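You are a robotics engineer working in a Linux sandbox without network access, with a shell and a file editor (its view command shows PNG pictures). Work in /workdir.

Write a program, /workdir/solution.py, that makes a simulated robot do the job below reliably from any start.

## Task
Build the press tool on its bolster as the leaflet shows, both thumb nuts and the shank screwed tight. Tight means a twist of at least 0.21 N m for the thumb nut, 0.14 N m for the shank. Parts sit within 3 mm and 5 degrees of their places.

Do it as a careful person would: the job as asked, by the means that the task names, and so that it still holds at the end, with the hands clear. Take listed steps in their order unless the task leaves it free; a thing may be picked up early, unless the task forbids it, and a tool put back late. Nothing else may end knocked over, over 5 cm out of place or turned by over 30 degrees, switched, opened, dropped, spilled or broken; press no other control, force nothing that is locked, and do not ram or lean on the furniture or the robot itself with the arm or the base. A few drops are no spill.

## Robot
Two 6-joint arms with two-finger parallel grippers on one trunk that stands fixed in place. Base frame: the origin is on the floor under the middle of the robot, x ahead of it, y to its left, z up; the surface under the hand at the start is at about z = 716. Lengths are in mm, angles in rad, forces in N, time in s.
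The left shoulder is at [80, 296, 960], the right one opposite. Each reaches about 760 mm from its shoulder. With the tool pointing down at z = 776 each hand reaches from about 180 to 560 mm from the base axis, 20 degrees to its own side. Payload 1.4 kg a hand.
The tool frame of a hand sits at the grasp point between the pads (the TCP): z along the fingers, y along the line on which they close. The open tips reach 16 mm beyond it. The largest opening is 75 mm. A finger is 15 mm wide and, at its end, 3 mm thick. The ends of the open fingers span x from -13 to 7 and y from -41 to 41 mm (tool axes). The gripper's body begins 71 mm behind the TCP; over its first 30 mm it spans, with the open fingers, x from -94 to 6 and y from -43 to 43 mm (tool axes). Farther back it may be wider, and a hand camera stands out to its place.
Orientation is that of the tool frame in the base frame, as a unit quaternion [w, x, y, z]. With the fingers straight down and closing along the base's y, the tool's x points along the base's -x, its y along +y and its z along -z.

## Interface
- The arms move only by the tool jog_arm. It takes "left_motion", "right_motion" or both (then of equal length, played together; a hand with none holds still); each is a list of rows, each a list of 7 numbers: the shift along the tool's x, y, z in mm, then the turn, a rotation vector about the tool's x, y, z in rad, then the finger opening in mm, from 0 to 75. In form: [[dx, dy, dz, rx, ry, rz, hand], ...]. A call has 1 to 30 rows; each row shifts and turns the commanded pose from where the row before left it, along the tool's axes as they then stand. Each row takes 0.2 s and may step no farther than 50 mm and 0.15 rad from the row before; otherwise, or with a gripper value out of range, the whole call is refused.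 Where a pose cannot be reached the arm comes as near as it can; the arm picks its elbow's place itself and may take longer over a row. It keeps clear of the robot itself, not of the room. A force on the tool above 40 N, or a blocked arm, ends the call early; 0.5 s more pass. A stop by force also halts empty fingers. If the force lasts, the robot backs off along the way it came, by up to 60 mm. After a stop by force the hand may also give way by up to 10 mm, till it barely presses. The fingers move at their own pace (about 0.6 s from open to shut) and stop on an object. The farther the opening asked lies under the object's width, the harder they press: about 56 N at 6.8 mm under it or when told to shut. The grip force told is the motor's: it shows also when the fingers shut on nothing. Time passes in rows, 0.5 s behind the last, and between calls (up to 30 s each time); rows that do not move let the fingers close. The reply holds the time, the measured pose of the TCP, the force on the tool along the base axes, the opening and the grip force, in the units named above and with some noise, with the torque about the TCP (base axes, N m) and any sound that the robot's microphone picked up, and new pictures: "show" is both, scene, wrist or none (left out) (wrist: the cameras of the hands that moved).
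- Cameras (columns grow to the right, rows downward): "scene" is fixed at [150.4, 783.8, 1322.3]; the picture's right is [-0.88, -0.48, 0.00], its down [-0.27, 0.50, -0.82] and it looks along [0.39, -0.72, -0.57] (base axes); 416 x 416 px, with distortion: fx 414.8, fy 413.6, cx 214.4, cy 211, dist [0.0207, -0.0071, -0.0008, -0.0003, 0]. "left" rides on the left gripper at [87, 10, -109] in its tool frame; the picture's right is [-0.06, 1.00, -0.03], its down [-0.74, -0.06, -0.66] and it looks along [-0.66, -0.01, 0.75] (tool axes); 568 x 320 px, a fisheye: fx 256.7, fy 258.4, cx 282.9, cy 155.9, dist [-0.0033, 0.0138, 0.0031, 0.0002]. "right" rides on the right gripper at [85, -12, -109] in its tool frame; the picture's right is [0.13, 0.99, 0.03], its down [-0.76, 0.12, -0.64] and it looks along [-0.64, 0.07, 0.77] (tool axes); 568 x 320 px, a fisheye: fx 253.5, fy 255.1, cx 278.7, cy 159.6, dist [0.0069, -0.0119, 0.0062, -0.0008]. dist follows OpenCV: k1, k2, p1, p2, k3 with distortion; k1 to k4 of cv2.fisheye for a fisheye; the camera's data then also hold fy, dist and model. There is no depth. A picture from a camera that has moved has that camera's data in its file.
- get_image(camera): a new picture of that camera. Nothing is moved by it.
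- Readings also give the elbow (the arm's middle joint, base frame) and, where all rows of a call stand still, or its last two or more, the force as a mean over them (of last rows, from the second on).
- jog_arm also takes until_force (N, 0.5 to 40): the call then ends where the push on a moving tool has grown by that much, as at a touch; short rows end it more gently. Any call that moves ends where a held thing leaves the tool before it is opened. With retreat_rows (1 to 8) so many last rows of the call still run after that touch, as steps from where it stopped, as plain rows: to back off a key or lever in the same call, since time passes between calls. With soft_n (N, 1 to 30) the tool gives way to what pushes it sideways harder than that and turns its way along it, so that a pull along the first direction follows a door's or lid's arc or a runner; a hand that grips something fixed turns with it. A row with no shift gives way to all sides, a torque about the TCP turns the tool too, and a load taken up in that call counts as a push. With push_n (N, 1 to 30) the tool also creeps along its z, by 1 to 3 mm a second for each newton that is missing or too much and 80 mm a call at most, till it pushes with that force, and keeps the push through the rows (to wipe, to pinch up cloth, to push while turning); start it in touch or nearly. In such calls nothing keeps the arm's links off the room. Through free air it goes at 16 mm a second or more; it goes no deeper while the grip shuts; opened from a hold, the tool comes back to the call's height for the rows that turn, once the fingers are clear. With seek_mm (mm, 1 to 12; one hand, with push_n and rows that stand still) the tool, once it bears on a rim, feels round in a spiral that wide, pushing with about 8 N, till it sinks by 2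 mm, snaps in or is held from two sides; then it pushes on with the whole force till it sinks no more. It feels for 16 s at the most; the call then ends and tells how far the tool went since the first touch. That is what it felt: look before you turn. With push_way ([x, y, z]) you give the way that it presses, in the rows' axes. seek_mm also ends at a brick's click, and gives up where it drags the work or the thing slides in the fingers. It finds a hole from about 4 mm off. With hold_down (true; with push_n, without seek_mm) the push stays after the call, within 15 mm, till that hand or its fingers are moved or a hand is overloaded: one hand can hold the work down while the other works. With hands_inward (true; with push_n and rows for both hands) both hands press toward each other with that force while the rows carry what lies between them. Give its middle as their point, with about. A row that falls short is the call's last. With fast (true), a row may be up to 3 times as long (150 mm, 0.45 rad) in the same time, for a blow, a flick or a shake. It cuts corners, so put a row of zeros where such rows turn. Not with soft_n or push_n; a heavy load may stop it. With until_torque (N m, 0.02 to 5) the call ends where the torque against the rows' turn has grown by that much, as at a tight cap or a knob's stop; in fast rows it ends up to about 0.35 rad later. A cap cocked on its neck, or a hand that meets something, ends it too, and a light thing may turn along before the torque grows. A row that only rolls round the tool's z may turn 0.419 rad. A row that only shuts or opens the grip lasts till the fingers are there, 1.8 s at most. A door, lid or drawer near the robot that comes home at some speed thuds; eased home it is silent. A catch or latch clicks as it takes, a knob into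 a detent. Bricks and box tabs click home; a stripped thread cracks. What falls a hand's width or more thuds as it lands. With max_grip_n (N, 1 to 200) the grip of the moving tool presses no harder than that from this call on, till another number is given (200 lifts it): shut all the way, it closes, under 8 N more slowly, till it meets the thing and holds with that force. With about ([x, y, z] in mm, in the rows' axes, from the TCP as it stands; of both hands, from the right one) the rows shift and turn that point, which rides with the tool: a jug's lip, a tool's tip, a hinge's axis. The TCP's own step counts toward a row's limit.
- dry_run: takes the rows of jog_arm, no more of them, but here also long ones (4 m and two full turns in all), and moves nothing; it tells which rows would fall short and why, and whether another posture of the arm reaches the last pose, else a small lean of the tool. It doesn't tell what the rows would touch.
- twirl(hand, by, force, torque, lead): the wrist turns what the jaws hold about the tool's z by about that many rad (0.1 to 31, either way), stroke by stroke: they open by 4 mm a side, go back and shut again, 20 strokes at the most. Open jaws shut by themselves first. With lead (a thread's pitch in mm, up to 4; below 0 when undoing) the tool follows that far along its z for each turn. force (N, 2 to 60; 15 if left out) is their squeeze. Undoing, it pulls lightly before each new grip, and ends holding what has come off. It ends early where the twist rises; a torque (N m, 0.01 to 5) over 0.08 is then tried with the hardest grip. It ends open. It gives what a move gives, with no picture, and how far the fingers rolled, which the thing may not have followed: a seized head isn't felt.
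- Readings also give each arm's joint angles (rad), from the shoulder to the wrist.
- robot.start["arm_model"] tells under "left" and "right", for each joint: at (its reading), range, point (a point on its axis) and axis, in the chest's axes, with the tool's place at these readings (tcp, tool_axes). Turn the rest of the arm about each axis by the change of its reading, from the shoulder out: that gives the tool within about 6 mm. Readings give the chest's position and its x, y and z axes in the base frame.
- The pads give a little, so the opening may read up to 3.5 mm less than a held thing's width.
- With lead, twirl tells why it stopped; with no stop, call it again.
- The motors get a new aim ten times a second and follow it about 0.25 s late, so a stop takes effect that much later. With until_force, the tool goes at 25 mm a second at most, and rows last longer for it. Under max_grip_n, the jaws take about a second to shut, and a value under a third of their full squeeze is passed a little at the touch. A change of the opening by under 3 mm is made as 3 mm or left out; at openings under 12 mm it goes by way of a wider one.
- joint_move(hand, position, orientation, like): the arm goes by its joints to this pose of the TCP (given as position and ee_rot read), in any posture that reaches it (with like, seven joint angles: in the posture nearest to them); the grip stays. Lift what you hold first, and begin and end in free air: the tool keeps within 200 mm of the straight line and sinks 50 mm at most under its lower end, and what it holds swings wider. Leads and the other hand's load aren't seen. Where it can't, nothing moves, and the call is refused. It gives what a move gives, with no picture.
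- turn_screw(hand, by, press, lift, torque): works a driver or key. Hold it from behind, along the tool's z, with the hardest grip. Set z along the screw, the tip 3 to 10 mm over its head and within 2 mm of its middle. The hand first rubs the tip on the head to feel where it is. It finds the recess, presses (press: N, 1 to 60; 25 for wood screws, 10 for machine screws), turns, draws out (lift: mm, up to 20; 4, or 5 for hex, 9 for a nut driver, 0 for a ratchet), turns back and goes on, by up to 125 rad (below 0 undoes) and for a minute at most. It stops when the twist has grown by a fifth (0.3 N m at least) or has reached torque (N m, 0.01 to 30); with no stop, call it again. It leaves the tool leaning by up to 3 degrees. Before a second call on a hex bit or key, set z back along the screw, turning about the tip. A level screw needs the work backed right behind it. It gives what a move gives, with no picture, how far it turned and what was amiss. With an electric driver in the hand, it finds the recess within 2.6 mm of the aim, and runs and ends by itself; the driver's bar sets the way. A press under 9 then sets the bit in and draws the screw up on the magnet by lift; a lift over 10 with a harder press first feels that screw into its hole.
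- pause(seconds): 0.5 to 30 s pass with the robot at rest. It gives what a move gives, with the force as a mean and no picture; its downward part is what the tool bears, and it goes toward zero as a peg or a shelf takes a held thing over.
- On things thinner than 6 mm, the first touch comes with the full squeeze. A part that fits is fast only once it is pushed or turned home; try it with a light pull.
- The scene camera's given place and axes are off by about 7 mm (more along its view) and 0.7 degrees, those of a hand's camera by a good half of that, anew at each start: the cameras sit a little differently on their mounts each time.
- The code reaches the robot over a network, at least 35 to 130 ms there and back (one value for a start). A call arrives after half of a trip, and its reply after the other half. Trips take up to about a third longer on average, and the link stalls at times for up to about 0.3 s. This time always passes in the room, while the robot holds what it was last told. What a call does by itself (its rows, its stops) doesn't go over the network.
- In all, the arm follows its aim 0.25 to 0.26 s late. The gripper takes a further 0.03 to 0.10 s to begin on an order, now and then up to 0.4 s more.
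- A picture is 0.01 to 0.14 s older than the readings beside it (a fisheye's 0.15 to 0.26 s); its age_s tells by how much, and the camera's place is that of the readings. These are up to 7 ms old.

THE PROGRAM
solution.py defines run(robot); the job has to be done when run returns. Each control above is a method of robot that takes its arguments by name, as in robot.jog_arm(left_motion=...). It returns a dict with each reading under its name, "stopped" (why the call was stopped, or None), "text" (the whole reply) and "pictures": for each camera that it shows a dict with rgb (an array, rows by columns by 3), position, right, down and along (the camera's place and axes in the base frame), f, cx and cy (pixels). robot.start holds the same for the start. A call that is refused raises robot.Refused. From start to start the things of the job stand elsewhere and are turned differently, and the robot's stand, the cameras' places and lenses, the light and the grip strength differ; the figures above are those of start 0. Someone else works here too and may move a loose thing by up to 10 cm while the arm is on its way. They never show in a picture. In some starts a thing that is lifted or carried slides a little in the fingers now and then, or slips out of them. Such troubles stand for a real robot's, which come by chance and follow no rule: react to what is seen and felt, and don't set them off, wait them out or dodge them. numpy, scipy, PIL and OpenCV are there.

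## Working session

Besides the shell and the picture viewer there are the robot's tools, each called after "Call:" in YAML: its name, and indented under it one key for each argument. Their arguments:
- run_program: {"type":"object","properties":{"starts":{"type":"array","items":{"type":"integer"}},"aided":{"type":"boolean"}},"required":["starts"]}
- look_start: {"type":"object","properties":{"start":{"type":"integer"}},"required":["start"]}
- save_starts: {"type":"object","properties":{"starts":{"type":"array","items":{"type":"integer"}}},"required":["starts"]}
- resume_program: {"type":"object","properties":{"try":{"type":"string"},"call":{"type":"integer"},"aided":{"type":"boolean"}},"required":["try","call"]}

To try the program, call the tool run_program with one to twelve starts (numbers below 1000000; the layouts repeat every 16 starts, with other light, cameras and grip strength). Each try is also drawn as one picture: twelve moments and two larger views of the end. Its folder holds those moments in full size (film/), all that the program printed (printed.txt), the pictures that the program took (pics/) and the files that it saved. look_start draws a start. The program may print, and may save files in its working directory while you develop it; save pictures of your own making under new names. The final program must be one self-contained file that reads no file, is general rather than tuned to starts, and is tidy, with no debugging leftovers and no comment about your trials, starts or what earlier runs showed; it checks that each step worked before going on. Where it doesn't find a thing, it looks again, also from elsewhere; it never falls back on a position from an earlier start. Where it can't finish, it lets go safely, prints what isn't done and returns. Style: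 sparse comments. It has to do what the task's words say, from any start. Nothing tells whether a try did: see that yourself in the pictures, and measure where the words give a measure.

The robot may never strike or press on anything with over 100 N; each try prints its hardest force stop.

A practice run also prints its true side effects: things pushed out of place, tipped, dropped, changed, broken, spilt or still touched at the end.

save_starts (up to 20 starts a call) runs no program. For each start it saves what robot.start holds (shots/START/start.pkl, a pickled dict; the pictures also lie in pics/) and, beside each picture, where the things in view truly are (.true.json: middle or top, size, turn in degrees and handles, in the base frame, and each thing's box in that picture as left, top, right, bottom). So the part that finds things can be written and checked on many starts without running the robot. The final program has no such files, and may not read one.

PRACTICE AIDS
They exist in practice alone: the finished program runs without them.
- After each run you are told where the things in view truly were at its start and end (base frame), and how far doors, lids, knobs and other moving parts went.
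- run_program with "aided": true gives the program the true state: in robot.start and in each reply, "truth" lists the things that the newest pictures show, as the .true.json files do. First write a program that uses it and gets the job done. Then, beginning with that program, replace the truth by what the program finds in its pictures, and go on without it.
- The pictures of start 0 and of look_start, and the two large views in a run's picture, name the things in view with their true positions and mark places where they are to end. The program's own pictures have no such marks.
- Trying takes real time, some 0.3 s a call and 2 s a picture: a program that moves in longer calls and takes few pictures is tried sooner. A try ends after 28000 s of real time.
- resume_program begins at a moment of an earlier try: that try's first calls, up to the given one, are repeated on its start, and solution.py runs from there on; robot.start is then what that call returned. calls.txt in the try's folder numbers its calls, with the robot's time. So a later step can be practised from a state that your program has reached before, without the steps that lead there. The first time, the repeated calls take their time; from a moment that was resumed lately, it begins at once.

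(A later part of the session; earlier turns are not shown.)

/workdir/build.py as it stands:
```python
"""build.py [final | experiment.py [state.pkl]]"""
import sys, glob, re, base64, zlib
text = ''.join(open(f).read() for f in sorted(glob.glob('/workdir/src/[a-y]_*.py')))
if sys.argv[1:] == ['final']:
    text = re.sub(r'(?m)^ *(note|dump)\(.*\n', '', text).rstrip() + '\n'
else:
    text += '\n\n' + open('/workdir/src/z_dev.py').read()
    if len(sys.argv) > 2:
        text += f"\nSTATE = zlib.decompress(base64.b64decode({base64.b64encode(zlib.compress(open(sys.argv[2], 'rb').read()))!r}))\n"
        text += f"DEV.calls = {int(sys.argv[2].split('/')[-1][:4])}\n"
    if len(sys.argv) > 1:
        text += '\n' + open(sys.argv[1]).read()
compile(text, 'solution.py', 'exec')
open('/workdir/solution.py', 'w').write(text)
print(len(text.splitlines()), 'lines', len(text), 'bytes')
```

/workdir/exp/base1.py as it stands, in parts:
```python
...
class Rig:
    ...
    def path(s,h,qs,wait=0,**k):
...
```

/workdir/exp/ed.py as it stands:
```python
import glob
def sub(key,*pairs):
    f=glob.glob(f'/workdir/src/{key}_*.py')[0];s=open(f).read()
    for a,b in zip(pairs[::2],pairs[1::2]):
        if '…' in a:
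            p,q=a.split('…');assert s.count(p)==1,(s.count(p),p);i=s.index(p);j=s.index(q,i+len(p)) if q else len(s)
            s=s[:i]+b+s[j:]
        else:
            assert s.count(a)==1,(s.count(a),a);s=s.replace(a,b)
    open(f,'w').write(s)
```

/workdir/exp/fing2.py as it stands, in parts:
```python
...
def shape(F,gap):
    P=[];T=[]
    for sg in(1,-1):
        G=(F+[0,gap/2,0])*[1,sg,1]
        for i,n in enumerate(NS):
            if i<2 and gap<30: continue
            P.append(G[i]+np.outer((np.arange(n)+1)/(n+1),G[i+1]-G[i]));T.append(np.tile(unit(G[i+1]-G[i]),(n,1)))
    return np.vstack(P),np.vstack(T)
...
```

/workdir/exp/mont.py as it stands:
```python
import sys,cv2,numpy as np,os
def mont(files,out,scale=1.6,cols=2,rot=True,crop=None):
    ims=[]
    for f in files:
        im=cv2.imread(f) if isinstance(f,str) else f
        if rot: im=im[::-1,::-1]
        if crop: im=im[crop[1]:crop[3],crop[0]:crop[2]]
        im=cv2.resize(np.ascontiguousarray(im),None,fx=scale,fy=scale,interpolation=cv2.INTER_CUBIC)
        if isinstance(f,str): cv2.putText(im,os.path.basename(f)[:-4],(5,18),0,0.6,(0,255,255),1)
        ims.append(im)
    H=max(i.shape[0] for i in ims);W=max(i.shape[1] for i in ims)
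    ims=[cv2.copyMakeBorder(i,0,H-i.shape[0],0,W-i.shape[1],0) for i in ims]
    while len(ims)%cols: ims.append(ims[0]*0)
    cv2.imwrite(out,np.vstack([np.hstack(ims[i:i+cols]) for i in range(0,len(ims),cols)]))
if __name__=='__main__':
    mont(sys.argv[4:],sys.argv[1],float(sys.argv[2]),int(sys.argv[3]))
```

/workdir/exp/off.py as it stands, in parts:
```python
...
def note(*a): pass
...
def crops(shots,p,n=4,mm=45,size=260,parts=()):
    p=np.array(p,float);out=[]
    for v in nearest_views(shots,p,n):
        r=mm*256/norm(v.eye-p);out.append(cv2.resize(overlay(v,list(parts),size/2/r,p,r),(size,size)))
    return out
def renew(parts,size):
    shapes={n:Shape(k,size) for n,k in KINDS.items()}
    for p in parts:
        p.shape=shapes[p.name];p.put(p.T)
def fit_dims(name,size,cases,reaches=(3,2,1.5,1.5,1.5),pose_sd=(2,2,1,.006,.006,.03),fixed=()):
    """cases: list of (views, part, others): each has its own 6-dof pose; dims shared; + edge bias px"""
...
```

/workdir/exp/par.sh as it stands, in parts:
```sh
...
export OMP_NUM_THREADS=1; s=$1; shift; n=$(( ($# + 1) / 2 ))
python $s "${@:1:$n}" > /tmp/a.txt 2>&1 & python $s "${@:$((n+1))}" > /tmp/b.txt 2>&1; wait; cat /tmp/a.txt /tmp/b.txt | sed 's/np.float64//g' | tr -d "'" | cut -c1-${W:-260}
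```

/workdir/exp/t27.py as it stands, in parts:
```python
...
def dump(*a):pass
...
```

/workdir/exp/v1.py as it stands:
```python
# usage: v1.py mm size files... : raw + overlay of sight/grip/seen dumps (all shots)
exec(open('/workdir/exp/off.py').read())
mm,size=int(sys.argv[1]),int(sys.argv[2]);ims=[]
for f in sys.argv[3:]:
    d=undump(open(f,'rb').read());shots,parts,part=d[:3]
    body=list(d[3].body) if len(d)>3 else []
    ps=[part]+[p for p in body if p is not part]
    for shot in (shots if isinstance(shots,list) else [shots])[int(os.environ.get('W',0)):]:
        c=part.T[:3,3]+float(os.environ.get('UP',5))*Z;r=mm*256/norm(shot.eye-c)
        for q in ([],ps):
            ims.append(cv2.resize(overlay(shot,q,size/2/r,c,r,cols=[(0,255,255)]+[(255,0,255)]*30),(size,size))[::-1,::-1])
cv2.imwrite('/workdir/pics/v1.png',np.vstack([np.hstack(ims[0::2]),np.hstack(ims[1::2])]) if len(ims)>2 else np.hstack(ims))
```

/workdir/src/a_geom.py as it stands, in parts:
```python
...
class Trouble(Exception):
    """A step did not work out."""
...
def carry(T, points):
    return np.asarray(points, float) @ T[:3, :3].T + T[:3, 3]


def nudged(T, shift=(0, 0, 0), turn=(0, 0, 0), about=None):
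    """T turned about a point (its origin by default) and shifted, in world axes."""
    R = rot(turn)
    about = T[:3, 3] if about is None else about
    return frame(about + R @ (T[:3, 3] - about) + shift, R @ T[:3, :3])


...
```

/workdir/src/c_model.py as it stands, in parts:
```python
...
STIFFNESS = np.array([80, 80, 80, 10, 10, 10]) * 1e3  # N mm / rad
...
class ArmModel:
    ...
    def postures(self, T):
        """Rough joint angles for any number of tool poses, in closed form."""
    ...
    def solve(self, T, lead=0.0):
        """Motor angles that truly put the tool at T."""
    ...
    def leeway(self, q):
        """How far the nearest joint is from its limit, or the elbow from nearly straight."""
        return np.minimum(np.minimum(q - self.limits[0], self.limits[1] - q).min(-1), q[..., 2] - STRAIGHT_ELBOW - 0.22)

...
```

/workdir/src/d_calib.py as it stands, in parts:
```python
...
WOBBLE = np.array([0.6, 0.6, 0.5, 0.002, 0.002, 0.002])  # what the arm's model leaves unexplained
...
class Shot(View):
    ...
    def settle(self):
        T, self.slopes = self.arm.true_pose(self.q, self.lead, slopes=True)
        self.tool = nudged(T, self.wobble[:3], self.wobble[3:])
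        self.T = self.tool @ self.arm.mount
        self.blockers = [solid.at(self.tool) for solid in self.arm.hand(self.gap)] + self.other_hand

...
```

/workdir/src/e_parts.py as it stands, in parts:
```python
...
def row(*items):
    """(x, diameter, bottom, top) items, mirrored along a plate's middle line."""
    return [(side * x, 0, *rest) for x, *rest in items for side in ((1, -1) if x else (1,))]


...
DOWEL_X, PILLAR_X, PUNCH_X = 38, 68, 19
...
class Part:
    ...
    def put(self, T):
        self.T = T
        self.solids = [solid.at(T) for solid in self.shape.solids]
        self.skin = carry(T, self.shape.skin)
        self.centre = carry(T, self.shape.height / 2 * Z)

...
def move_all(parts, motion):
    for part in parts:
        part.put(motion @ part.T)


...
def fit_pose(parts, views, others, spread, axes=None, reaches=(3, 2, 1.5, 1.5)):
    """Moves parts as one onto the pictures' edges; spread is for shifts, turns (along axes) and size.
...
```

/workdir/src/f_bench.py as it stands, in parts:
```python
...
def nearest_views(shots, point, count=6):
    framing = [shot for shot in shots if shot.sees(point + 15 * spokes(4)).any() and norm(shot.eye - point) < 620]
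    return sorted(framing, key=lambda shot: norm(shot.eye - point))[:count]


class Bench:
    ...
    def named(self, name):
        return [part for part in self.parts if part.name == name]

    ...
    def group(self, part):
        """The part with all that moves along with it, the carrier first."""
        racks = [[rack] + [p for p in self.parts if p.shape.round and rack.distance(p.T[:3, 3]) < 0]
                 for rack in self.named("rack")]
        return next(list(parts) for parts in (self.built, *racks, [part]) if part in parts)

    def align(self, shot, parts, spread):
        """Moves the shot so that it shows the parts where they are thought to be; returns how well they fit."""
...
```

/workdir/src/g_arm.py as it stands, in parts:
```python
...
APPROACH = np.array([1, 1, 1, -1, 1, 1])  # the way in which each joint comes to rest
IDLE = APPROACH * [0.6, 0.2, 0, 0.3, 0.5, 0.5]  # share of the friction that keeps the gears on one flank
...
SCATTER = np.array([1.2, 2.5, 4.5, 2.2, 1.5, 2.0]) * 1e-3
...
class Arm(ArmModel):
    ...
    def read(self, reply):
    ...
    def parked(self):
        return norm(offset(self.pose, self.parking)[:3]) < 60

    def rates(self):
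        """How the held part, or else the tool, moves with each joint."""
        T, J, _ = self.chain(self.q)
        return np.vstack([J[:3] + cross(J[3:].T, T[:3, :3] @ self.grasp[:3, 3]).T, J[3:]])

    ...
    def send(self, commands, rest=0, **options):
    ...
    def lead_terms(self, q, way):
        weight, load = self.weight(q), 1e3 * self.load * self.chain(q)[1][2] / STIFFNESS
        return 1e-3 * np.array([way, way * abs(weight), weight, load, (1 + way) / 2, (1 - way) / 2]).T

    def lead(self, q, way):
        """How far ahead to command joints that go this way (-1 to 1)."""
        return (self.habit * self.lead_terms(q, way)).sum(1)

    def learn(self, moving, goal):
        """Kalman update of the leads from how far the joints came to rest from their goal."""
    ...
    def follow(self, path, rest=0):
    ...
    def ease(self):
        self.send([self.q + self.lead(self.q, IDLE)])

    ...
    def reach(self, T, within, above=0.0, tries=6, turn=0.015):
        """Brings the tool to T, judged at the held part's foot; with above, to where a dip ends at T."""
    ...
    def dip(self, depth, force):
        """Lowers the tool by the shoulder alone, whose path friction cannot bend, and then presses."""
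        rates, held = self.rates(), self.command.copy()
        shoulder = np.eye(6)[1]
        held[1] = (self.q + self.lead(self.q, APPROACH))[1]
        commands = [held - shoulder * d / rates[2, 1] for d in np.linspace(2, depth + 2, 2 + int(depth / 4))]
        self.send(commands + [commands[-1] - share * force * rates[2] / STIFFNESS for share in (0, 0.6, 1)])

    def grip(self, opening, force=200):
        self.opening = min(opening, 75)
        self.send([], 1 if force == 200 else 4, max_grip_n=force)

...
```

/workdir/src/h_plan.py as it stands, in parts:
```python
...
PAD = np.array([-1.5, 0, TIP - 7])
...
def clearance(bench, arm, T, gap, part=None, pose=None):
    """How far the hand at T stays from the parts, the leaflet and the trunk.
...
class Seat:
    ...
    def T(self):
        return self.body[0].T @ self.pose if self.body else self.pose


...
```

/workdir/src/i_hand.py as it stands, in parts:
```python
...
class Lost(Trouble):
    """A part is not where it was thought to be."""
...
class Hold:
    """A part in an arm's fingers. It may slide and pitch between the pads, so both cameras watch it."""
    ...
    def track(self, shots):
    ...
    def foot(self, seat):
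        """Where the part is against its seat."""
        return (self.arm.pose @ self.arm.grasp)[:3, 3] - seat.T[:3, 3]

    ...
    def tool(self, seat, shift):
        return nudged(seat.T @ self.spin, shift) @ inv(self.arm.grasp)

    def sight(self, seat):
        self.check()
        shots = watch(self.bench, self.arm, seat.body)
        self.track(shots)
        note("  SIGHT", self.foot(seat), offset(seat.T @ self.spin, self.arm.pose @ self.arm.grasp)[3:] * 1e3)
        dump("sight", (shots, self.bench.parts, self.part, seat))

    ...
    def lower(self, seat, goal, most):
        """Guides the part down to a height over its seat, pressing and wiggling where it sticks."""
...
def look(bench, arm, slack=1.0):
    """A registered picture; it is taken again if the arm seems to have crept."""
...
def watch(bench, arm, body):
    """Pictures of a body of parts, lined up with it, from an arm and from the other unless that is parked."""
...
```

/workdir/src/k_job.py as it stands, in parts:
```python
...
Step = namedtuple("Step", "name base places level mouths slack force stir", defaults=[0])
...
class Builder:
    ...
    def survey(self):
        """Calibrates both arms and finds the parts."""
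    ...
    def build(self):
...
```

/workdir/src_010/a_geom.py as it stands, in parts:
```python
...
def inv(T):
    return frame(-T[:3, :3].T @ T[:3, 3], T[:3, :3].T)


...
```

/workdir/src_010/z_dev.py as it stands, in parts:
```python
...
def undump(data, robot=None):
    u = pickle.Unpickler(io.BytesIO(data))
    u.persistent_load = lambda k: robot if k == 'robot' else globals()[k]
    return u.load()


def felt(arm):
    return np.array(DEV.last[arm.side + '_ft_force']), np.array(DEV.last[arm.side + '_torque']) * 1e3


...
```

```bash
cd /workdir && ./lg 023_start9 | awk -F'[][ ]' '$2>=526 && $2<575' | grep -E "way|SIGHT|lower|track" | sed 's/np.float64//g; s/np.int64//g; s/array//g; s/^\[\([0-9]*\) [0-9]*\]/\1/' | cut -c1-110 | tail -24;  ./lg 023_start9 | awk -F'[][ ]' '$2>=625 && $2<650' | grep -E "way|SIGHT|lower|track" | sed 's/^\[\([0-9]*\) [0-9]*\]/\1/' ; ls runs/023_start9/06[34]*
```

```text
548 track [0 0] 0 [0 -0.4 0.1 2.6 7.3 0] 0.86
548 SIGHT [-1.8 3 45.7] [-1.5 11.1 2.3]
551 track [0 0] 0 [0 -0.4 0.1 2.3 8.5 0] 0.82
551 SIGHT [2.5 -1.3 42.4] [-8.5 -7.9 0.8]
555 track [0 0] 0 [-0.2 -0.2 0.1 1.1 0.3 0] 0.84
555 SIGHT [-0.7 -0.3 29.9] [-0.5 15.8 -28.2]
556 lower 0.00 [-0.8 -0.7 19.8] [-10.1 6.5 -8.5] [7.6 -4 9.6]
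557 lower 0.00 [-1 -1.1 19.6] [-12.8 3.5 -8.6] [6.8 -2.1 11.4]
558 lower 6.00 [-0.8 -1.8 19] [-15.9 0.6 3.8] [-4.3 1.2 10.5]
560 track [0 0] 0 [0.1 0.1 -0.3 -0.7 -6 0] 0.89
560 SIGHT [-0.9 -1.2 19.5] [-9.2 0.5 7.3]
561 lower 0.00 [-1.5 -0.9 19.7] [-7.8 2.4 8.2] [-0.1 -0.4 10.2]
562 lower 6.00 [-0.3 -0.9 19.2] [-8.3 2.8 6.2] [-1.9 0.6 12.8]
563 lower 12.00 [-0.7 -1.2 7.3] [1.9 10.3 16.6] [-0.7 -1 13.2]
564 lower 12.00 [0.9 -1 7] [-12.5 0.8 6.5] [-5.3 4.1 17.1]
566 track [0 0] 0 [-0.3 0 0.2 0 -4.9 0] 0.90
566 SIGHT [1.6 -1 7.7] [-6.3 -6.5 5.9]
567 lower 0.00 [1.7 0.1 8] [-4.1 -7.4 6.9] [-4.5 3.5 5.9]
568 lower 6.00 [2.1 -1.1 8.2] [-14.7 -7.9 7.5] [0.3 -0.4 11.4]
569 lower 12.00 [2.1 -1.6 7.9] [-14.9 -3.3 6.3] [-2.8 1.7 16.6]
571 track [0 0] 0 [0.1 -0.1 -0.5 0 1.7 0] 0.84
571 SIGHT [1.8 -1.4 7.4] [-17 -4 5.8]
573 lower 0.00 [2 0 7.8] [-9.9 -4.8 6.7] [-1.3 0.3 5.8]
574 lower 6.00 [2 -0.7 7.4] [-13.5 -5.9 4.1] [-3.5 2.1 11.6]
625 lower 4 [0.3 0.7 21.2] [2.2 2.9 0.9] [-0.6 0.3 3.6]
627 track [0 0] 0 [0.2 0.1 -0.4 -0.5 -2.7 0] 0.75
627 SIGHT [-0.3 0.6 22.2] [3.1 2.6 18.9]
628 lower 0.00 [0.1 0.7 22.1] [-0.9 0.8 15.9] [6.5 -1.7 12.2]
629 lower 6.00 [-0.1 -0.1 21.7] [-3.2 1.4 5.6] [-5.8 3.3 10.8]
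631 track [0 0] 0 [0 0.1 0 -0.1 -1.5 0] 0.67
631 SIGHT [-0.3 0.1 22.1] [-1.6 -0.2 6.7]
632 lower 0.00 [-0.2 0.3 22] [0.7 2.7 7.3] [0 -0.2 9.4]
633 lower 6.00 [-0.7 -1.8 22] [-2.6 2.4 4.6] [2.8 -1.7 13.4]
634 lower 12.00 [1.3 -0.1 21.4] [-11.5 -4.7 4.2] [-5 2 16.1]
636 track [0 0] 0 [0.3 0 -0.4 0 3.8 0] 0.58
636 SIGHT [-0.3 -1 21.6] [-14.1 -5.5 5.8]
637 lower 0.00 [-0.9 -0.5 21.7] [-4.9 2.4 4.8] [-2.2 1.4 9.7]
638 lower 6.00 [-0.6 -1.5 21.5] [-10 1.6 0.5] [1.1 -0.9 13.1]
639 lower 12.00 [-1.1 -2.9 21.3] [-13.4 2.4 4.7] [0 -1.1 17.4]
641 track [-1 1] 0 [-0.2 0.2 0 -0.8 -5.5 0] 0.69
641 SIGHT [0.3 -0.2 20.7] [-4.7 0.9 -14.4]
643 lower 0.00 [0.3 1.4 21] [-0.3 2.8 -9.3] [6.1 -2.2 11.2]
644 lower 0.00 [-0.1 0.6 20.9] [-5 2 -10.2] [7 -2.5 13.4]
645 lower 6.00 [-0.1 -0.1 20.4] [-11 3.7 1.2] [-0.7 -0.1 13.2]
646 lower 12.00 [2.5 -0.6 6.9] [-7.4 4.9 8] [-1.4 0.8 13]
647 lower 12.00 [0.8 -1.2 -0.3] [-15.2 16.6 24.8] [-5.6 2.7 14]
runs/023_start9/0631_sight.pkl
runs/023_start9/0636_sight.pkl
runs/023_start9/0641_sight.pkl
```

```bash
cd /workdir && UP=35 python exp/v1.py 45 380 runs/023_start9/0631_sight.pkl runs/023_start9/0571_sight.pkl
```

```text
(no output)
```

View /workdir/pics/v1.png

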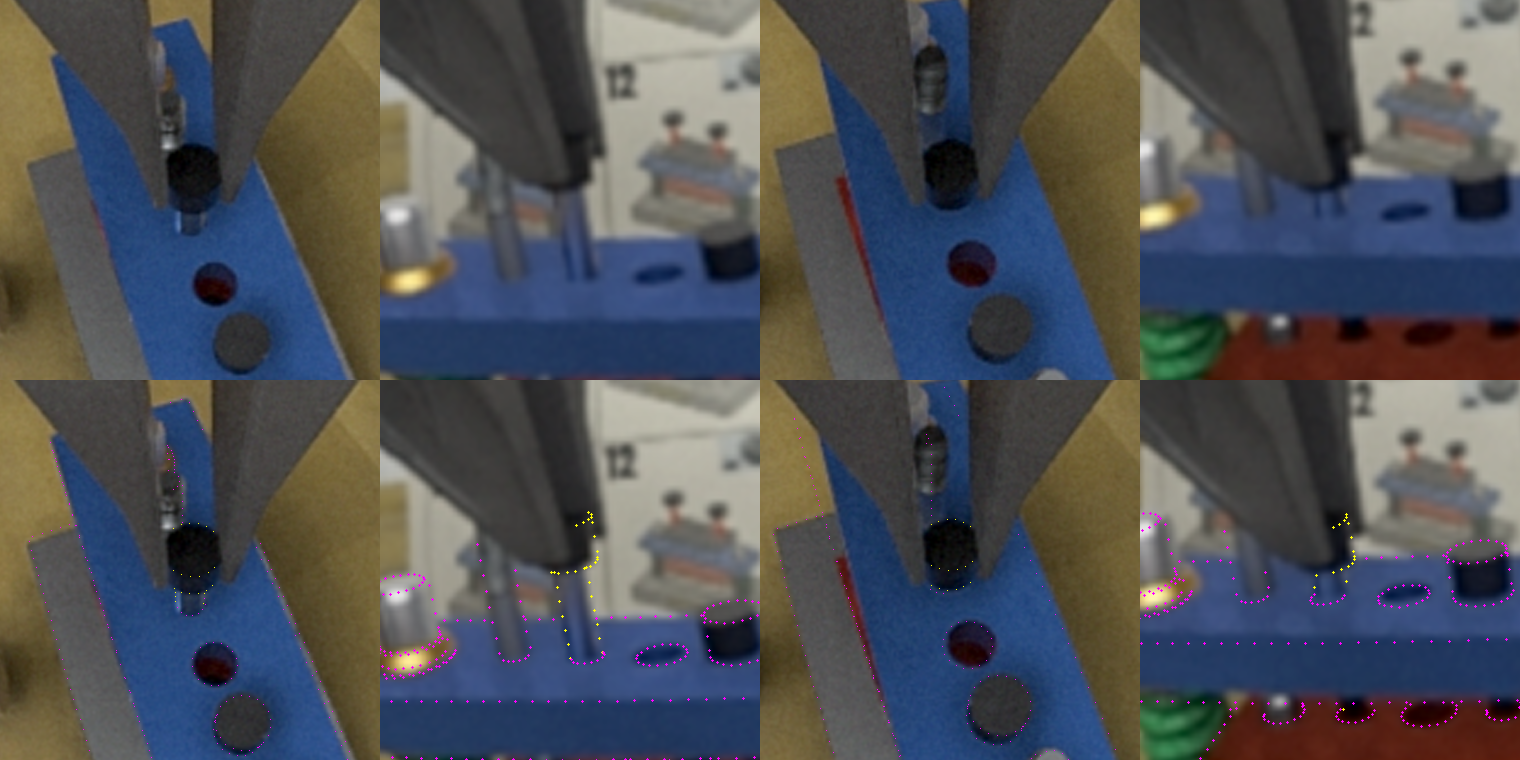

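```bash
cd /workdir/exp && cat > e.py <<'EOF'
from ed import sub
sub('g', '''    def learn(self, moving, goal):…        spread = np.einsum''', '''    def learn(self, way, goal):
        """Kalman update of the leads from how far the joints came to rest from their goal."""
        terms = self.lead_terms(goal, way) * ((way != 0) | (abs(goal - self.q) > 2.5 * SCATTER))[:, None]
''', '''        commands = [start + self.lead(start, np.where(back, -APPROACH, IDLE))] * 2 * int(back.any())
''', '''        commands = [start + self.lead(start, np.where(back, -APPROACH, IDLE))] * 2 * int(back.any())
        if back[1]:
            self.send(commands[:1])
            self.learn(np.sign(back), start)
            commands, goal[1] = [], max(goal[1], self.q[1])
''', 'self.learn(moving, goal)', 'self.learn(APPROACH * moving, goal)',
'*[[1, 3, 3, 2, 1.5, 1.5]] * 2]).T', '\n                        [1, 3, 3, 2, 1.5, 1.5], [1, 6, 4, 2, 1.5, 1.5]]).T', '[0.3] * 6, \n', '[0.3] * 6,\n')
sub('h', '''                    room = clearance(self.bench, self.arms[k], up @ self.poses[pitch, turn], opening, self.part,
                                     up @ self.seat.T)
                    cost += 0.12 * max(0, 8 - room) if room > 1 else np.inf
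''', '''                    room = min(clearance(self.bench, self.arms[k], up @ self.poses[pitch, turn], gap, self.part,
                                         up @ self.seat.T) for gap in (opening, opening - spare))
                    cost += 0.12 * max(0, 8 - room) + 0.6 * max(0, 3 - room) if room > 1 else np.inf
''')
sub('i', '''            path += path[-1:] * (5 if force else 1)
…            push = push / max''', '''            path += path[-1:] * (1 if not force else 14 if seat.stir else 5)
            beats = np.arange(len(path))[::-1, None] * (force > 0)
            stir = np.sin(2.6 * (beats // 2) + [0, np.pi / 2, 0]) * [1, 1, 0] * (beats > 1) * (force / 2 + 2)
            push = (stir - force / 2 * Z if seat.stir else -force * Z) @ arm.rates()[:3] / STIFFNESS
''', '''def watch(bench, arm, body):…def travel''', '''def watch(bench, arm, body):
    """Pictures of a body of parts, lined up with its first, from an arm and from the other unless that is parked."""
    shots = [look(bench, viewer, 1.5) for viewer in [arm] + [arm.partner] * (not arm.partner.parked)]
    base, whole = body[0], bench.group(body[0])
    shares = [bench.align(shot, whole, 1.5 * WOBBLE) for shot in shots]
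    if max(shares) < 0.45 and bench.settle(whole, shots, 16) < 0.4:
        raise Lost(whole[0])
    if base is not whole[0]:
        before = base.T
        fit = fit_pose([base], shots, bench.parts, [0.7, 0.7, 0.3, 0.002, 0.002, 0.008])
        move_all([p for p in whole if p.centre[2] > before[2, 3] - 1 and p is not base], base.T @ inv(before))
        note("  base", fit[0][:6] * [1, 1, 1, 1e3, 1e3, 1e3], fit[2])
    return [shot for shot in shots if bench.align(shot, [base], WOBBLE) > 0.45 or shot.arm is arm]


''')
sub('h', 'force and stir are the most that it is pushed with, down and sideways.', '''force is the most that it is pushed with;
    stir tells that it has to shove loose plates into line on its way.''', 'stir=0.0', 'stir=False')
sub('k', '''Step("thin punch", "punch plate", (-PUNCH_X, PUNCH_X), -24, [14], 15, 12, 4)''', '''Step("thin punch", "punch plate", (-PUNCH_X, PUNCH_X), -24, [14], 0, 12, True)''',
'(0,), -24, [14], 15, 12, 4)', '(0,), -24, [14], 0, 12, True)', 'defaults=[0])', 'defaults=[False])', 'push and sideways push', 'push and whether to stir')
EOF
python e.py; cd ..; cat > exp/t23.py <<'EOF'
# replay sights with the present watch(): prints the foot
exec(open('/workdir/exp/off.py').read())
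np.set_printoptions(precision=1)
job=undump(open(sys.argv[1],'rb').read());bench=job.bench
for f in sys.argv[2:]:
    shots,parts,part,seat=undump(open(f,'rb').read());bench.parts=parts;bench.built=sorted(seat.body,key=lambda p:p.name!='bolster')
    it=iter(shots);look=lambda *a:next(it);L=[];note=lambda *a:L.append(a)
    arm=shots[0].arm;old=part.T[:3,3]-seat.T[:3,3]
    sh=watch(bench,arm,seat.body);h=Hold.__new__(Hold);h.bench,h.arm,h.part=bench,arm,part;h.track(sh)
    print(f[-14:-10],old,part.T[:3,3]-seat.T[:3,3],[l[1] for l in L if 'base' in l[0]],[round(float(l[-1]),2) for l in L])
EOF
OMP_NUM_THREADS=1 python exp/t23.py runs/023_start9/*state_head_plate.pkl $(./lg 023_start9 | grep "PECK head" | sed 's/^\[\([0-9]*\).*/runs\/023_start9\/0\1_sight.pkl/') | ./sq
```

```text
0730 [-1 -0.6 23.3] [-0.1 -0.7 22.7] [array([-0.7, 0.5, 0.4, -0.4, 0.2, -21.6])] [0.61, 0.76, 0.86, 0.82, 0.89, 0.89]
0741 [-0.2 -1.1 23.3] [0.7 -1.4 22.8] [array([-0.7, 0.5, 0.4, -0.5, 0.1, -22.1])] [0.59, 0.76, 0.84, 0.86, 0.85, 0.89]
0752 [-0.5 0.8 23.3] [0.8 1.1 24.2] [array([-0.8, 0.5, 0.4, -0.3, 0.2, -21.8])] [0.59, 0.77, 0.86, 0.88, 0.89, 0.66]
0762 [2.5 1.2 27.4] [2 1.4 27.5] [array([0.4, 0.1, -0.1, 0.7, -0.1, -13.4])] [0.59, 0.79, 0.86, 0.86, 0.89, 0.66]
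0775 [-0.6 -1 23.1] [0.3 -1.2 22.6] [array([-0.6, 0.5, 0.4, -0.4, 0.3, -19.1])] [0.64, 0.8, 0.88, 0.82, 0.91, 0.89]
0781 [-0.1 -0.7 27.1] [0.8 -0.8 26.6] [array([-0.8, 0.6, 0.5, -0.3, 0.4, -20.7])] [0.63, 0.79, 0.86, 0.98, 0.88, 0.91]
0794 [0.7 -1.1 27.1] [1.7 -1.2 26.5] [array([-0.7, 0.4, 0.4, -0.5, 0.3, -19.1])] [0.52, 0.8, 0.87, 0.83, 0.88, 0.9]
0803 [1.4 0 26.8] [1 0.1 26.8] [array([0.3, 0.1, -0.1, 0.6, -0.1, -12.6])] [0.55, 0.8, 0.84, 0.87, 0.87, 0.8]
0816 [-1.2 -0.1 23.7] [-0.4 -0.8 23.1] [array([-0.5, 0.5, 0.3, -0.3, 0.2, -17.4])] [0.62, 0.8, 0.88, 1.0, 0.86, 0.84]
0829 [-1 1.4 23.3] [-0.3 1 22.8] [array([-0.2, 0.2, 0.2, 0.5, 0 , -17.2])] [0.56, 0.79, 0.89, 0.87, 0.9, 0.89]
0838 [-0.3 -2 22.7] [0.4 -2.2 22.2] [array([-0.6, 0.1, 0.4, -0.6, 0.3, -13.8])] [0.59, 0.81, 0.88, 0.8, 0.89, 0.81]
0844 [1.3 -0.3 23.2] [1.4 0 23] [array([0.1, -0.3, 0 , 0.1, 0 , -9])] [0.8, 0.81, 0.92, 1.0, 0.92, 0.8]
0853 [-1.3 1.8 23.1] [-1.1 2 22.9] [array([0.1, -0.2, 0 , -0.1, 0.1, -9.8])] [0.76, 0.81, 0.9, 0.8, 0.91, 0.67]
0864 [-1 0.3 22.8] [-0.9 0.4 22.6] [array([0.1, -0.2, 0 , 0.3, 0 , -10])] [0.7, 0.83, 0.91, 0.88, 0.91, 0.7]
0872 [1.3 -0.4 25.3] [1.2 -0.1 25.3] [array([0.2, -0.3, 0 , 0.4, 0 , -9.2])] [0.7, 0.81, 0.89, 0.91, 0.88, 0.66]
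0885 [0.6 2 23.4] [0.7 2.4 23.3] [array([0.1, -0.2, 0 , 0.1, -0.1, -10])] [0.82, 0.82, 0.9, 0.86, 0.92, 0.91]
0895 [0.2 -1.2 22.6] [0.1 -0.9 22.4] [array([0.2, -0.3, 0 , 0.3, 0 , -8.7])] [0.72, 0.8, 0.91, 1.0, 0.9, 0.92]
0912 [-0.6 -1.1 7] [-0.6 -0.8 6.8] [array([-0.1, -0.3, 0 , -0.2, 0.2, -6.9])] [0.62, 0.82, 0.84, 0.86, 0.9, 0.84]
```

```bash
cd /workdir/exp && cat > e.py <<'EOF'
from ed import sub
sub('h', '''    stir tells that it has to shove loose plates into line on its way.''', '''    stir tells that it has to shove loose plates into line on its way; twist (N m) is what tightens its thread.''',
'stir=False, cost=0.0):', 'stir=False, twist=0.0, cost=0.0):',
'self.force, self.stir, self.cost = force, stir, cost', 'self.force, self.stir, self.twist, self.cost = force, stir, twist, cost',
'''        self.by_turn = np.array(costs)
''', '''        self.by_turn = np.mean([np.roll(costs, k, -1) for k in ((-3, 0, 3) if seat.twist else (0,))], 0)
''')
sub('k', 'force stir", defaults=[False])', 'force stir twist", defaults=[False, 0.0])', 'push and whether to stir', 'push, whether to stir, and tightening twist',
'''(0,), 24, [48], 0, 18)]''', '''(0,), 24, [48], 0, 18),
         Step("thumb nut", "punch plate", (-DOWEL_X, DOWEL_X), 36, [48], 0, 6, twist=0.21),
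         Step("shank", "head plate", (0,), 3, [12], 0, 6, twist=0.14)]''',
'step.force, step.stir)', '*step[-3:])')
EOF
python e.py; cat > e30.py <<'EOF'
def screw_insert(self, seat, goal):
    arm, mouth = self.arm, seat.mouths[0]
    self.sight(seat)
    for attempt in range(4):
        arm.reach(self.tool(seat, mouth * Z), (2, 2, 2), above=6, tries=4)
        self.sight(seat)
        arm.reach(self.tool(seat, mouth * Z), (0.5, 0.5, 3.5), above=5.5, tries=4, turn=0.03)
        arm.dip(self.foot(seat)[2] - mouth, 2.5)
        self.sight(seat)
        note("PECK nut", self.foot(seat), mouth)
        if self.foot(seat)[2] < mouth - 1: break
    self.lower(seat, 0, 4)
    self.sight(seat)
    dump("hold", (JOB, self, seat))
    hand = self.tool(seat, 0 * Z)
    pose = lambda angle, height: nudged(hand, height * Z, angle * Z, seat.T[:3, 3])
    angles = np.arange(-1.2, 1.21, 0.12)
    q = arm.postures(np.array([pose(a, mouth) for a in angles]))
    angles = angles[(arm.leeway(q) > 0.12)]
    note("angles", angles[[0, -1]], q[:, 2] * 10)
    height, now = self.foot(seat)[2], 0
    for stroke in range(14):
        arm.load = -3
        z = carry(arm.pose, PAD)[2]
        arm.follow([arm.solve(pose(a, height)) for a in angles[::-1] if a < now], 1)
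        lag = arm.command - arm.q - arm.lead(arm.q, arm.way)
        w = solve(arm.rates().T, STIFFNESS * lag)
        height += carry(arm.pose, PAD)[2] - z
        note("STROKE", stroke, height, lag * 1e3, w, *felt(arm), arm.gap)
        arm.load = 0
        arm.ease()
        arm.grip(self.part.shape.width + 10)
        self.part.put(nudged(seat.T, height * Z))
        arm.held = None
        arm.follow([arm.solve(pose(a, height)) for a in angles[1:]], 1)
        arm.reach(pose(angles[-1], height), (2.5, 2.5, 1.5), tries=2, turn=0.1)
        if stroke % 2 == 0:
            dump("nut", (watch(self.bench, arm, seat.body), self.bench.parts, self.part, seat))
        now = angles[-1]
        arm.grip(0, 12)
    raise Trouble("end")

def experiment(robot):
    global JOB
    JOB=job=undump(STATE,robot)
    for arm in job.arms: arm.read(robot.start)
    Hold.insert = screw_insert
    job.build()
EOF
cd ..; ls runs/023_start9/*state_end*; python build.py exp/e30.py runs/023_start9/*state_end.pkl
```

```text
runs/023_start9/0929_state_end.pkl
1915 lines 521770 bytes
```

Call:
resume_program:
  try: "023_start9"
  call: 929

```text
start 9: the program ran to its end; ended at 1776 s after 160 calls; force stops 0; side effects: none; picture: runs/024_start9/film.png
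truly, at the start (base frame, mm): guide pillar middle [488.0, 359.0, 771.0], turned -70.0 degrees; long dowel middle [524.0, 264.0, 751.0], turned -87.0 degrees; brass spacer middle [651.0, 324.0, 724.0], turned 97.0 degrees; pillar spring middle [342.0, 354.0, 740.0], turned 147.0 degrees; bronze guide bush middle [359.0, 435.0, 731.0], turned -35.0 degrees; guide pillar middle [506.0, 312.0, 771.0], turned 85.0 degrees; long dowel middle [541.0, 217.0, 751.0], turned -65.0 degrees; brass spacer middle [335.0, -114.0, 724.0], turned -9.0 degrees; pillar spring middle [719.0, 256.0, 740.0], turned 58.0 degrees; bronze guide bush middle [313.0, 451.0, 731.0], turned 50.0 degrees; die plate middle [326.0, -9.0, 726.0], turned -67.0 degrees; stripper plate middle [360.0, -368.0, 724.0], turned 91.0 degrees; punch plate middle [555.0, -341.0, 742.0], turned -105.0 degrees; thin punch middle [352.0, 165.0, 742.0], turned -26.0 degrees; thick punch middle [604.0, 438.0, 742.0], turned 134.0 degrees; thin punch middle [543.0, 23.0, 742.0], turned 144.0 degrees
truly, at the end (base frame, mm): guide pillar middle [463.0, 42.0, 771.0], turned -24.0 degrees; pillar spring middle [463.0, 42.0, 762.0], turned 35.0 degrees; bronze guide bush middle [456.0, -89.0, 795.0], turned -90.0 degrees; guide pillar middle [455.0, -90.0, 771.0], turned -115.0 degrees; pillar spring middle [455.0, -90.0, 762.0], turned -23.0 degrees; die plate middle [459.0, -25.0, 747.0], turned -94.0 degrees; stripper plate middle [460.0, -24.0, 768.0], turned -93.0 degrees; punch plate middle [460.0, -23.0, 812.0], turned 87.0 degrees; head plate middle [461.0, -22.0, 818.0], turned -93.0 degrees; thumb nut middle [335.0, 288.0, 727.0], turned 134.0 degrees; thumb nut middle [138.0, 94.0, 59.0], turned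 108.0 degrees; shank middle [367.0, 25.0, 731.0], turned -17.0 degrees; bolster middle [459.0, -25.0, 730.0], turned -94.0 degrees; press tool leaflet middle [740.0, -57.0, 846.0], turned -82.0 degrees; pin stand middle [489.0, 279.0, 731.0], turned -70.0 degrees
EXC <run_path>.Trouble: end
```

```bash
cd /workdir && ./lg 024_start9 | grep -E "GRIP|PECK|STROKE|angles|lower|!!|Error|SIGHT|way|END" | sed 's/np.float64//g; s/np.int64//g; s/array//g' | cut -c1-170
```

```text
[929 0] way 5.33 [(([325., 232., 0]), (0), 24, (0.39)), (([444., -60., 104]), (0), 24, (2.95))]
[938 1476] GRIP thumb nut -0.87 [0.1 0.8 -0.3]
[939 1476] way 4.95 [(([325., 232., 0]), (0), 24, (0.0)), (([444., -60., 104]), (0), 24, (2.95))]
[948 1490] SIGHT [3.8 -11 20.2] [-13.6 -2.6 0.5]
[958 1501] SIGHT [7.4 -5.9 20] [-24.5 -23.5 4.5]
[962 1506] SIGHT [-1.7 1.2 3.9] [10 18.5 -5]
[962 1506] PECK nut [-1.7 1.2 3.9] 11.64
[963 1508] lower 0.00 [-2.9 3.1 -6.7] [12.5 18.6 -3.6] [2.9 -1.8 2.5]
[965 1508] SIGHT [-4.2 3.7 -5.6] [4.7 14.3 -5.4]
[965 1508] angles [-1.1 1.2] [3.1 5.8 7.1 8.1 8.9 9.6 10.1 10.5 10.8 11 11.1 11.2 11.1 11 10.8 10.5 10.1 9.5 8.9 8.1 7.1]
[966 1512] STROKE 0 -5.68 [4.8 1.8 -6.2 -13.9 -5.1 -11.8] [5.9 -5 1.5 1302.1 1470.1 -596.2] [-14 8.3 1.9] [30 -70 90] 25.80
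[975 1530] STROKE 1 -6.11 [0.3 10.1 -25.7 11.1 0.1 -8.7] [31.3 -22.6 8.8 6849.5 8165.5 -2825.9] [-12.5 7.8 1.5] [130 -120 70] 25.50
[978 1536] !! jog_arm None ['heard: thud']
[982 1548] STROKE 2 -6.38 [-2.9 -12.7 16.1 -16.3 12.3 -10] [-25 19 -6.5 -5581.1 -6679.4 2265.8] [-14.3 8.4 -0.2] [40 -40 90] 0.00
[989 1559] !! again [-2.3 -3.3 -3.5 -6.3 1.4 -3.2]
[993 1569] STROKE 3 -8.35 [-3.7 -8.6 7.5 -7.2 6.3 -11.1] [-13.6 10.7 -3.3 -3093.1 -3633.7 1188.4] [-13.2 8.6 0.6] [50 -80 120] 0.00
[1000 1587] STROKE 4 -7.94 [-8 6.4 -14.5 8 18.1 -13.6] [20.3 -12.9 5.3 4184.6 5062.4 -2033.1] [-11.8 7.1 1.6] [60 -70 100] 0.00
[1010 1607] STROKE 5 -5.45 [-3.5 -6.7 7.6 -7.4 11.8 -11.3] [-12.7 9.9 -3.3 -2821.2 -3426.7 1168] [-13.6 8.4 0.9] [10 -70 50] 0.00
[1017 1626] STROKE 6 -7.00 [-2.5 1.6 -19.6 12.5 -1 -10.8] [23.7 -16 7.5 4986.1 6152.2 -2310.3] [-11.9 6.9 0.8] [40 -110 120] 0.00
[1024 1637] !! again [-0.7 -4.1 -4.7 -4.1 0 -4]
[1028 1647] STROKE 7 -9.63 [-3.3 -8.5 5.3 -3.7 16.7 -4.3] [-10.3 8 -2.1 -2189.3 -2792.9 996.4] [-12.3 7.7 1.7] [50 -50 90] 0.00
[1033 1662] STROKE 8 -9.40 [-7.6 4.7 -12.4 9.6 16.4 -8.9] [16.4 -10.1 4.4 3346.8 4091.4 -1623] [-12.7 8.5 1.3] [50 -70 120] 0.00
[1037 1668] !! again [4.2 -3.2 -2.1 -0.1 -3.1 -7]
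[1042 1679] STROKE 9 -7.73 [-6.8 -6.8 7.2 -2.7 21.3 -8.6] [-10.6 8.9 -2.6 -2399.6 -2915.8 1058.9] [-14.3 7.5 2.2] [60 -90 70] 0.00
[1050 1698] STROKE 10 -12.07 [-4.2 -10.3 11.4 -4.5 13.9 -4.2] [-17.9 13.4 -4.2 -3852.1 -4719.2 1772.9] [-13.2 8.2 1.4] [50 -60 80] 0.00
[1061 1719] STROKE 11 -11.66 [-9.9 6.4 -5.1 5 38.2 -8.5] [9.5 -4.8 1.7 1875.3 2128.2 -962.5] [-15.5 7.9 1.8] [50 -40 100] 0.00
[1068 1738] STROKE 12 -13.67 [-10.3 -0.1 3.8 -11.1 34.3 -13.3] [-3.4 4.5 -1.6 -1016.2 -1231 391.4] [-14.6 5.9 2.7] [60 -50 70] 0.00
[1077 1750] !! coarse 0.36 [6 16 0]
[1077 1750] !! again [-1.9 -14.7 -10.4 1.7 4.7 -3.1]
[1081 1760] STROKE 13 -13.54 [-10.9 0.4 5.4 6.2 35.8 -9.6] [-3.2 4.5 -1.3 -878 -1071.6 338.2] [-13.7 6.8 3.3] [40 -60 100] 0.00
[1089 1776] END wall 1403.98
```

```bash
cd /workdir && ls runs/024_start9/*.pkl | tr '\n' ' ' | sed 's/runs.024_start9.//g'; UP=5 python exp/v1.py 45 270 runs/024_start9/0958_sight.pkl runs/024_start9/0965_sight.pkl runs/024_start9/097*_nut.pkl
```

```text
0929_state_thumb_nut.pkl 0934_confirm.pkl 0939_grip.pkl 0948_sight.pkl 0958_sight.pkl 0962_sight.pkl 0965_hold.pkl 0965_sight.pkl 0973_nut.pkl 0991_nut.pkl 1008_nut.pkl 1026_nut.pkl 1040_nut.pkl 1059_nut.pkl 1079_nut.pkl replies.pkl 
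```

View /workdir/pics/v1.png

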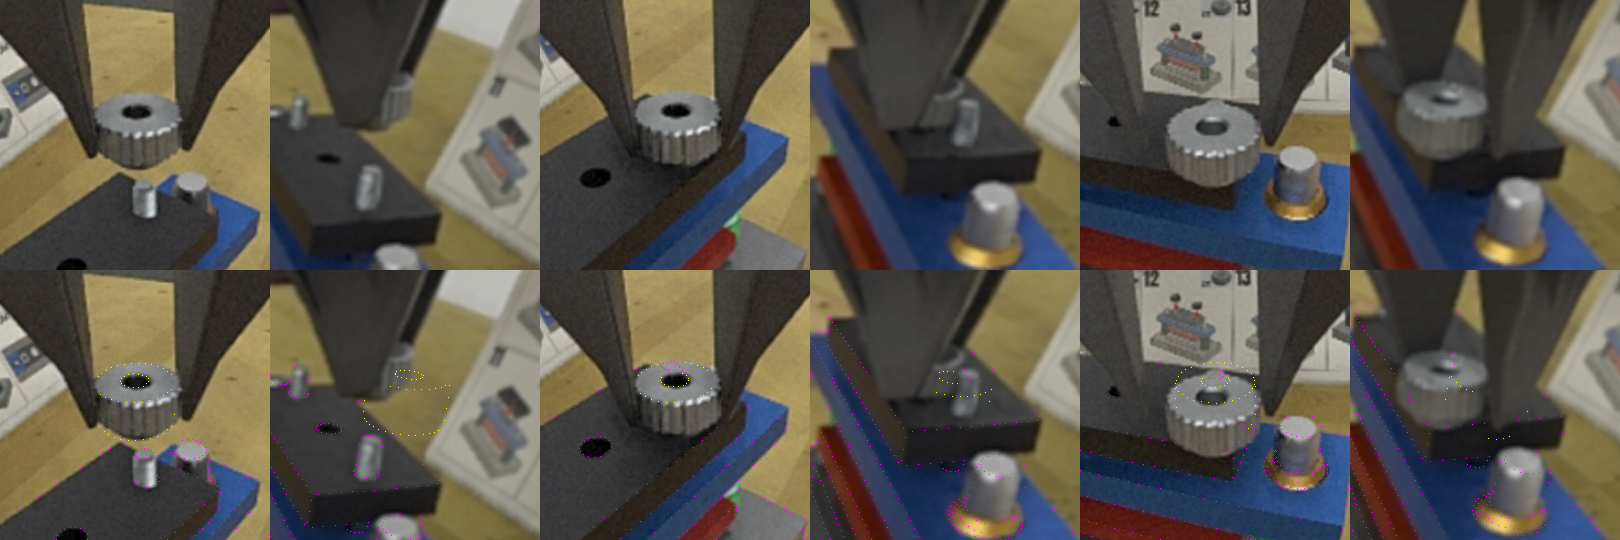

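```bash
cd /workdir && ./lg 024_start9 | awk -F'[][ ]' '$2<=965' | grep -E "track|confirm|align|look|base" | cut -c1-100 | head -40; UP=5 python exp/v1.py 28 380 runs/024_start9/0934_confirm.pkl runs/024_start9/0939_grip.pkl runs/024_start9/0948_sight.pkl
```

```text
[934 1470] look 9 [-0.9 -0.5 0 0.5 0.1 -2.3]
[934 1470] align 6 [-0.7 0.3 0 -1.7 -0.2 -1] 0.82
[934 1470] confirm [0.6 -0.2 0] 0.68 0.56
[939 1476] look 5 [-0.7 -0.9 0.4 0.1 0.2 -2.1]
[939 1476] align 6 [-0.8 0.6 0.1 -0.6 0.1 -1.1] 0.81
[939 1476] track [0 0] 0 [-0.1 -0.1 0 -0.2 0 0] 0.59
[943 1483] look 14 [0 -0.5 0 0.9 -0.1 -1]
[943 1483] align 5 [-0.7 -0.4 0.4 0 -1.9 -1.8] 0.71
[943 1483] lookout 2.14 1.54 [327.3 -118.7 177.6] [-116.2 -182.1 78.9]
[946 1490] look 10 [-0.1 -0.4 0.1 -0.2 0.7 -0.6]
[946 1490] align 5 [-0.9 -0.5 -0.1 2.3 -1.3 -1.8] 0.79
[947 1490] look 13 [0.1 -0.5 -0.4 0.6 -0.4 -1.4]
[947 1490] align 5 [-0.5 -0.5 0.2 0.1 -2.1 -2] 0.72
[948 1490] look 10 [-0.2 -0.6 0.2 0 0.9 -0.7]
[948 1490] align 5 [-0.9 -0.6 0 2.6 -1.4 -1.9] 0.78
[948 1490] align 18 [0.5 -0.1 0 -0.8 -5.3 -2.2] 0.73
[948 1490] align 18 [-0.1 -0.3 0.3 1 -2.1 -2.6] 0.72
[948 1490] base [-0.1 -0.2 0.1 -0.5 1.3 -6.6] 0.85
[948 1490] align 1 [-0.1 0.2 0.2 -0.3 1 -0.2] 0.96
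[948 1490] align 1 [-0.1 -0.3 0.1 -0.2 0.1 0.3] 0.82
[948 1490] track [-7 7] 0 [0.5 -0.2 0.2 0.1 -16.1 0] 0.49
[957 1501] look 16 [0.1 0.3 -0.5 -0.3 1 0.2]
[957 1501] align 5 [-0.9 -0.4 0.2 -0.6 -3.5 0.5] 0.78
[958 1501] look 10 [-0.3 -0.4 0.2 -0.3 0.6 -0.6]
[958 1501] align 5 [-1 -0.6 0 1.8 -1.5 -0.2] 0.81
[958 1501] align 18 [0.5 0 0 -0.2 -5.6 -0.4] 0.77
[958 1501] align 18 [0 -0.2 0.2 1 -2.4 -0.5] 0.75
[958 1501] base [-0.1 -0.2 0.1 -0.2 1.2 -4.3] 0.87
[958 1501] align 1 [-0.1 0.1 0.2 0.1 1 -0.3] 0.97
[958 1501] align 1 [-0.1 -0.2 0.1 -0.2 0.1 0.5] 0.83
[958 1501] track [-3 4] 0 [0.2 -0.1 -0.3 0.1 -10.2 0] 0.42
[961 1506] look 14 [0.2 0.1 -0.1 2.2 -0.1 2.4]
[961 1506] align 5 [-0.7 -0.5 -0.1 -0.7 -5.2 2] 0.83
[962 1506] look 10 [-0.3 -0.3 0.2 -0.2 0.9 -0.5]
[962 1506] align 5 [-0.9 -0.5 -0.2 1.2 -1.7 0.7] 0.80
[962 1506] align 18 [0.3 0 0.2 -0.3 -4.4 0.9] 0.79
[962 1506] align 18 [0 -0.1 0.3 1.3 -3.2 0.5] 0.75
[962 1506] base [-0.1 -0.1 0.2 0.5 0.7 -2.1] 0.90
[962 1506] align 1 [-0.1 0.1 0.2 0.3 0.6 0] 0.96
[962 1506] align 1 [0 -0.2 0 -0.2 0.1 0.3] 0.85
```

View /workdir/pics/v1.png

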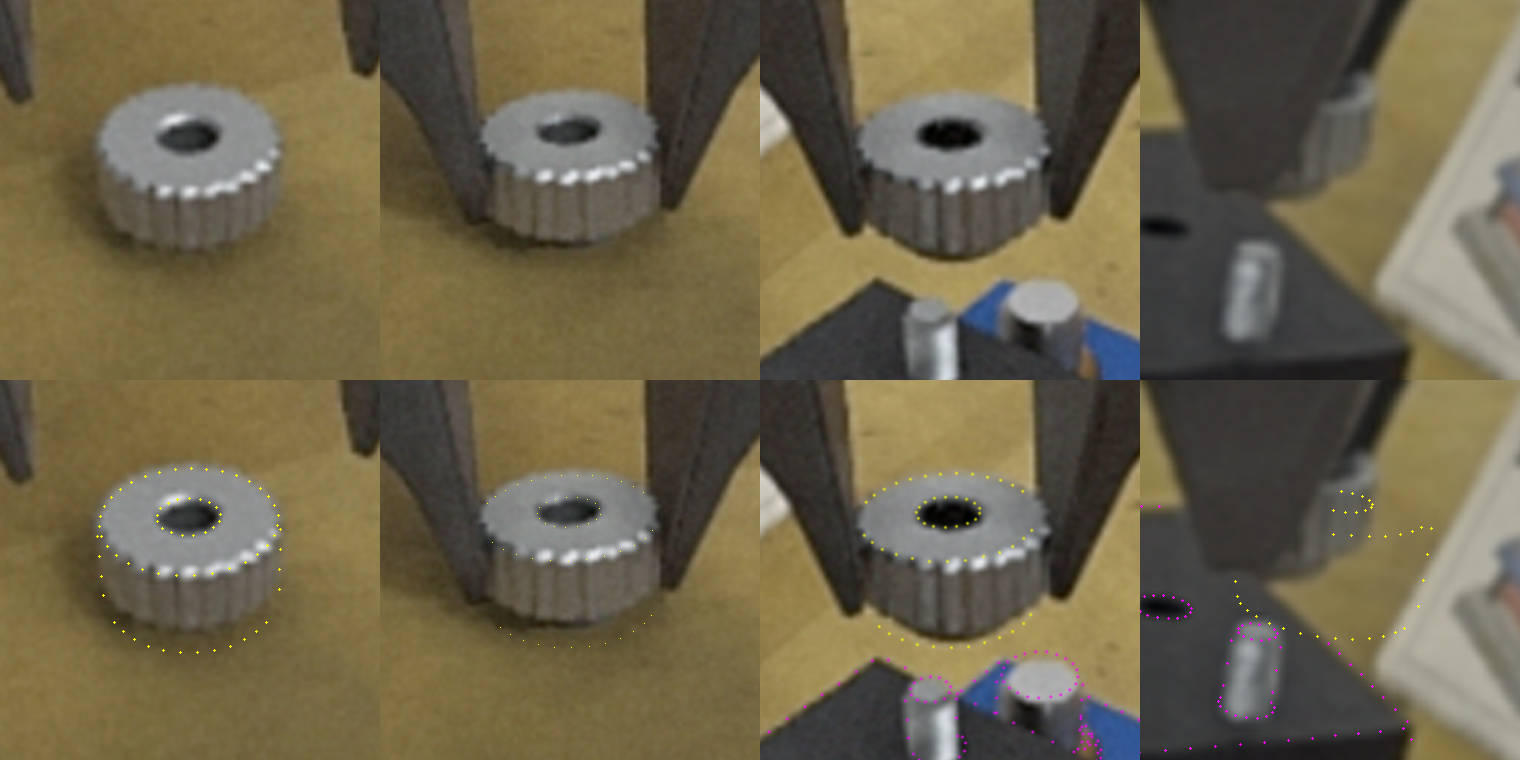

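```bash
cd /workdir/exp && export OMP_NUM_THREADS=1 && python - <<'EOF'
from ed import sub
sub('e','row((0, 27.5, 0, 15.5)), row((0, 9.4, 0, 15.5))','row((0, 27.6, 5, 16), (0, 19, 0, 5)), row((0, 9.2, 0, 16))')
EOF
cat > t24.py <<'EOF'
exec(open('/workdir/exp/off.py').read())
C={n:[] for n in('thumb nut','bush','shank')};S={n:[] for n in C};ims=[]
for s in (3,5,7,9,10,11):
    job,shots=undump(open(glob.glob(f'../runs/020_start{s}/*survey.pkl')[0],'rb').read());b=job.bench;renew(b.parts,b.size)
    for n in C:
        for p in b.named(n): C[n].append((nearest_views(shots,p.centre,5),p,b.parts));S[n].append(b.size)
    for p in b.named('shank'): ims+=crops(shots,p.centre,1,40,260,[p])
for n in C: fit_dims(n,S[n],C[n],pose_sd=(2,2,.1,.006,.006,.03) if n!='shank' else (2,2,1,.03,.03,.03))
shots=[]
for f in glob.glob('../runs/02[01]_start9/0[01234]*_s[ie][ge]*.pkl'):
    d=undump(open(f,'rb').read());shots+=d[0] if isinstance(d[0],list) else [d[0]]
p=[p for p in d[1] if p.name=='shank'][0]
v=nearest_views(shots,p.centre,30)[::10]
ims+=crops(v,p.centre,3,40,260)+crops(v,p.centre,3,40,260,[p])
cv2.imwrite('../pics/v1.png',np.vstack([np.hstack(ims[:6]),np.hstack(ims[-6:])]))
EOF
python t24.py
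```

```text
thumb nut 12 ro27.6>27.48(0.05) z5>4.76(0.09) z16>15.40(0.04) ro19>18.55(0.41) bo9.2>8.79(0.10) bias 0.17 rms 0.24
bush 12 ro23>22.09(0.03) z6>4.53(0.06) z20>18.93(0.07) ro19>16.25(0.05) z24>24.37(0.04) ro30>30.45(0.03) bo16.2>15.66(0.05) bias 0.40 rms 0.24
shank 6 ro24>24.33(0.05) z9>8.27(0.10) z53.5>52.69(0.10) ro9.8>9.93(0.22) bias 0.01 rms 0.24
```

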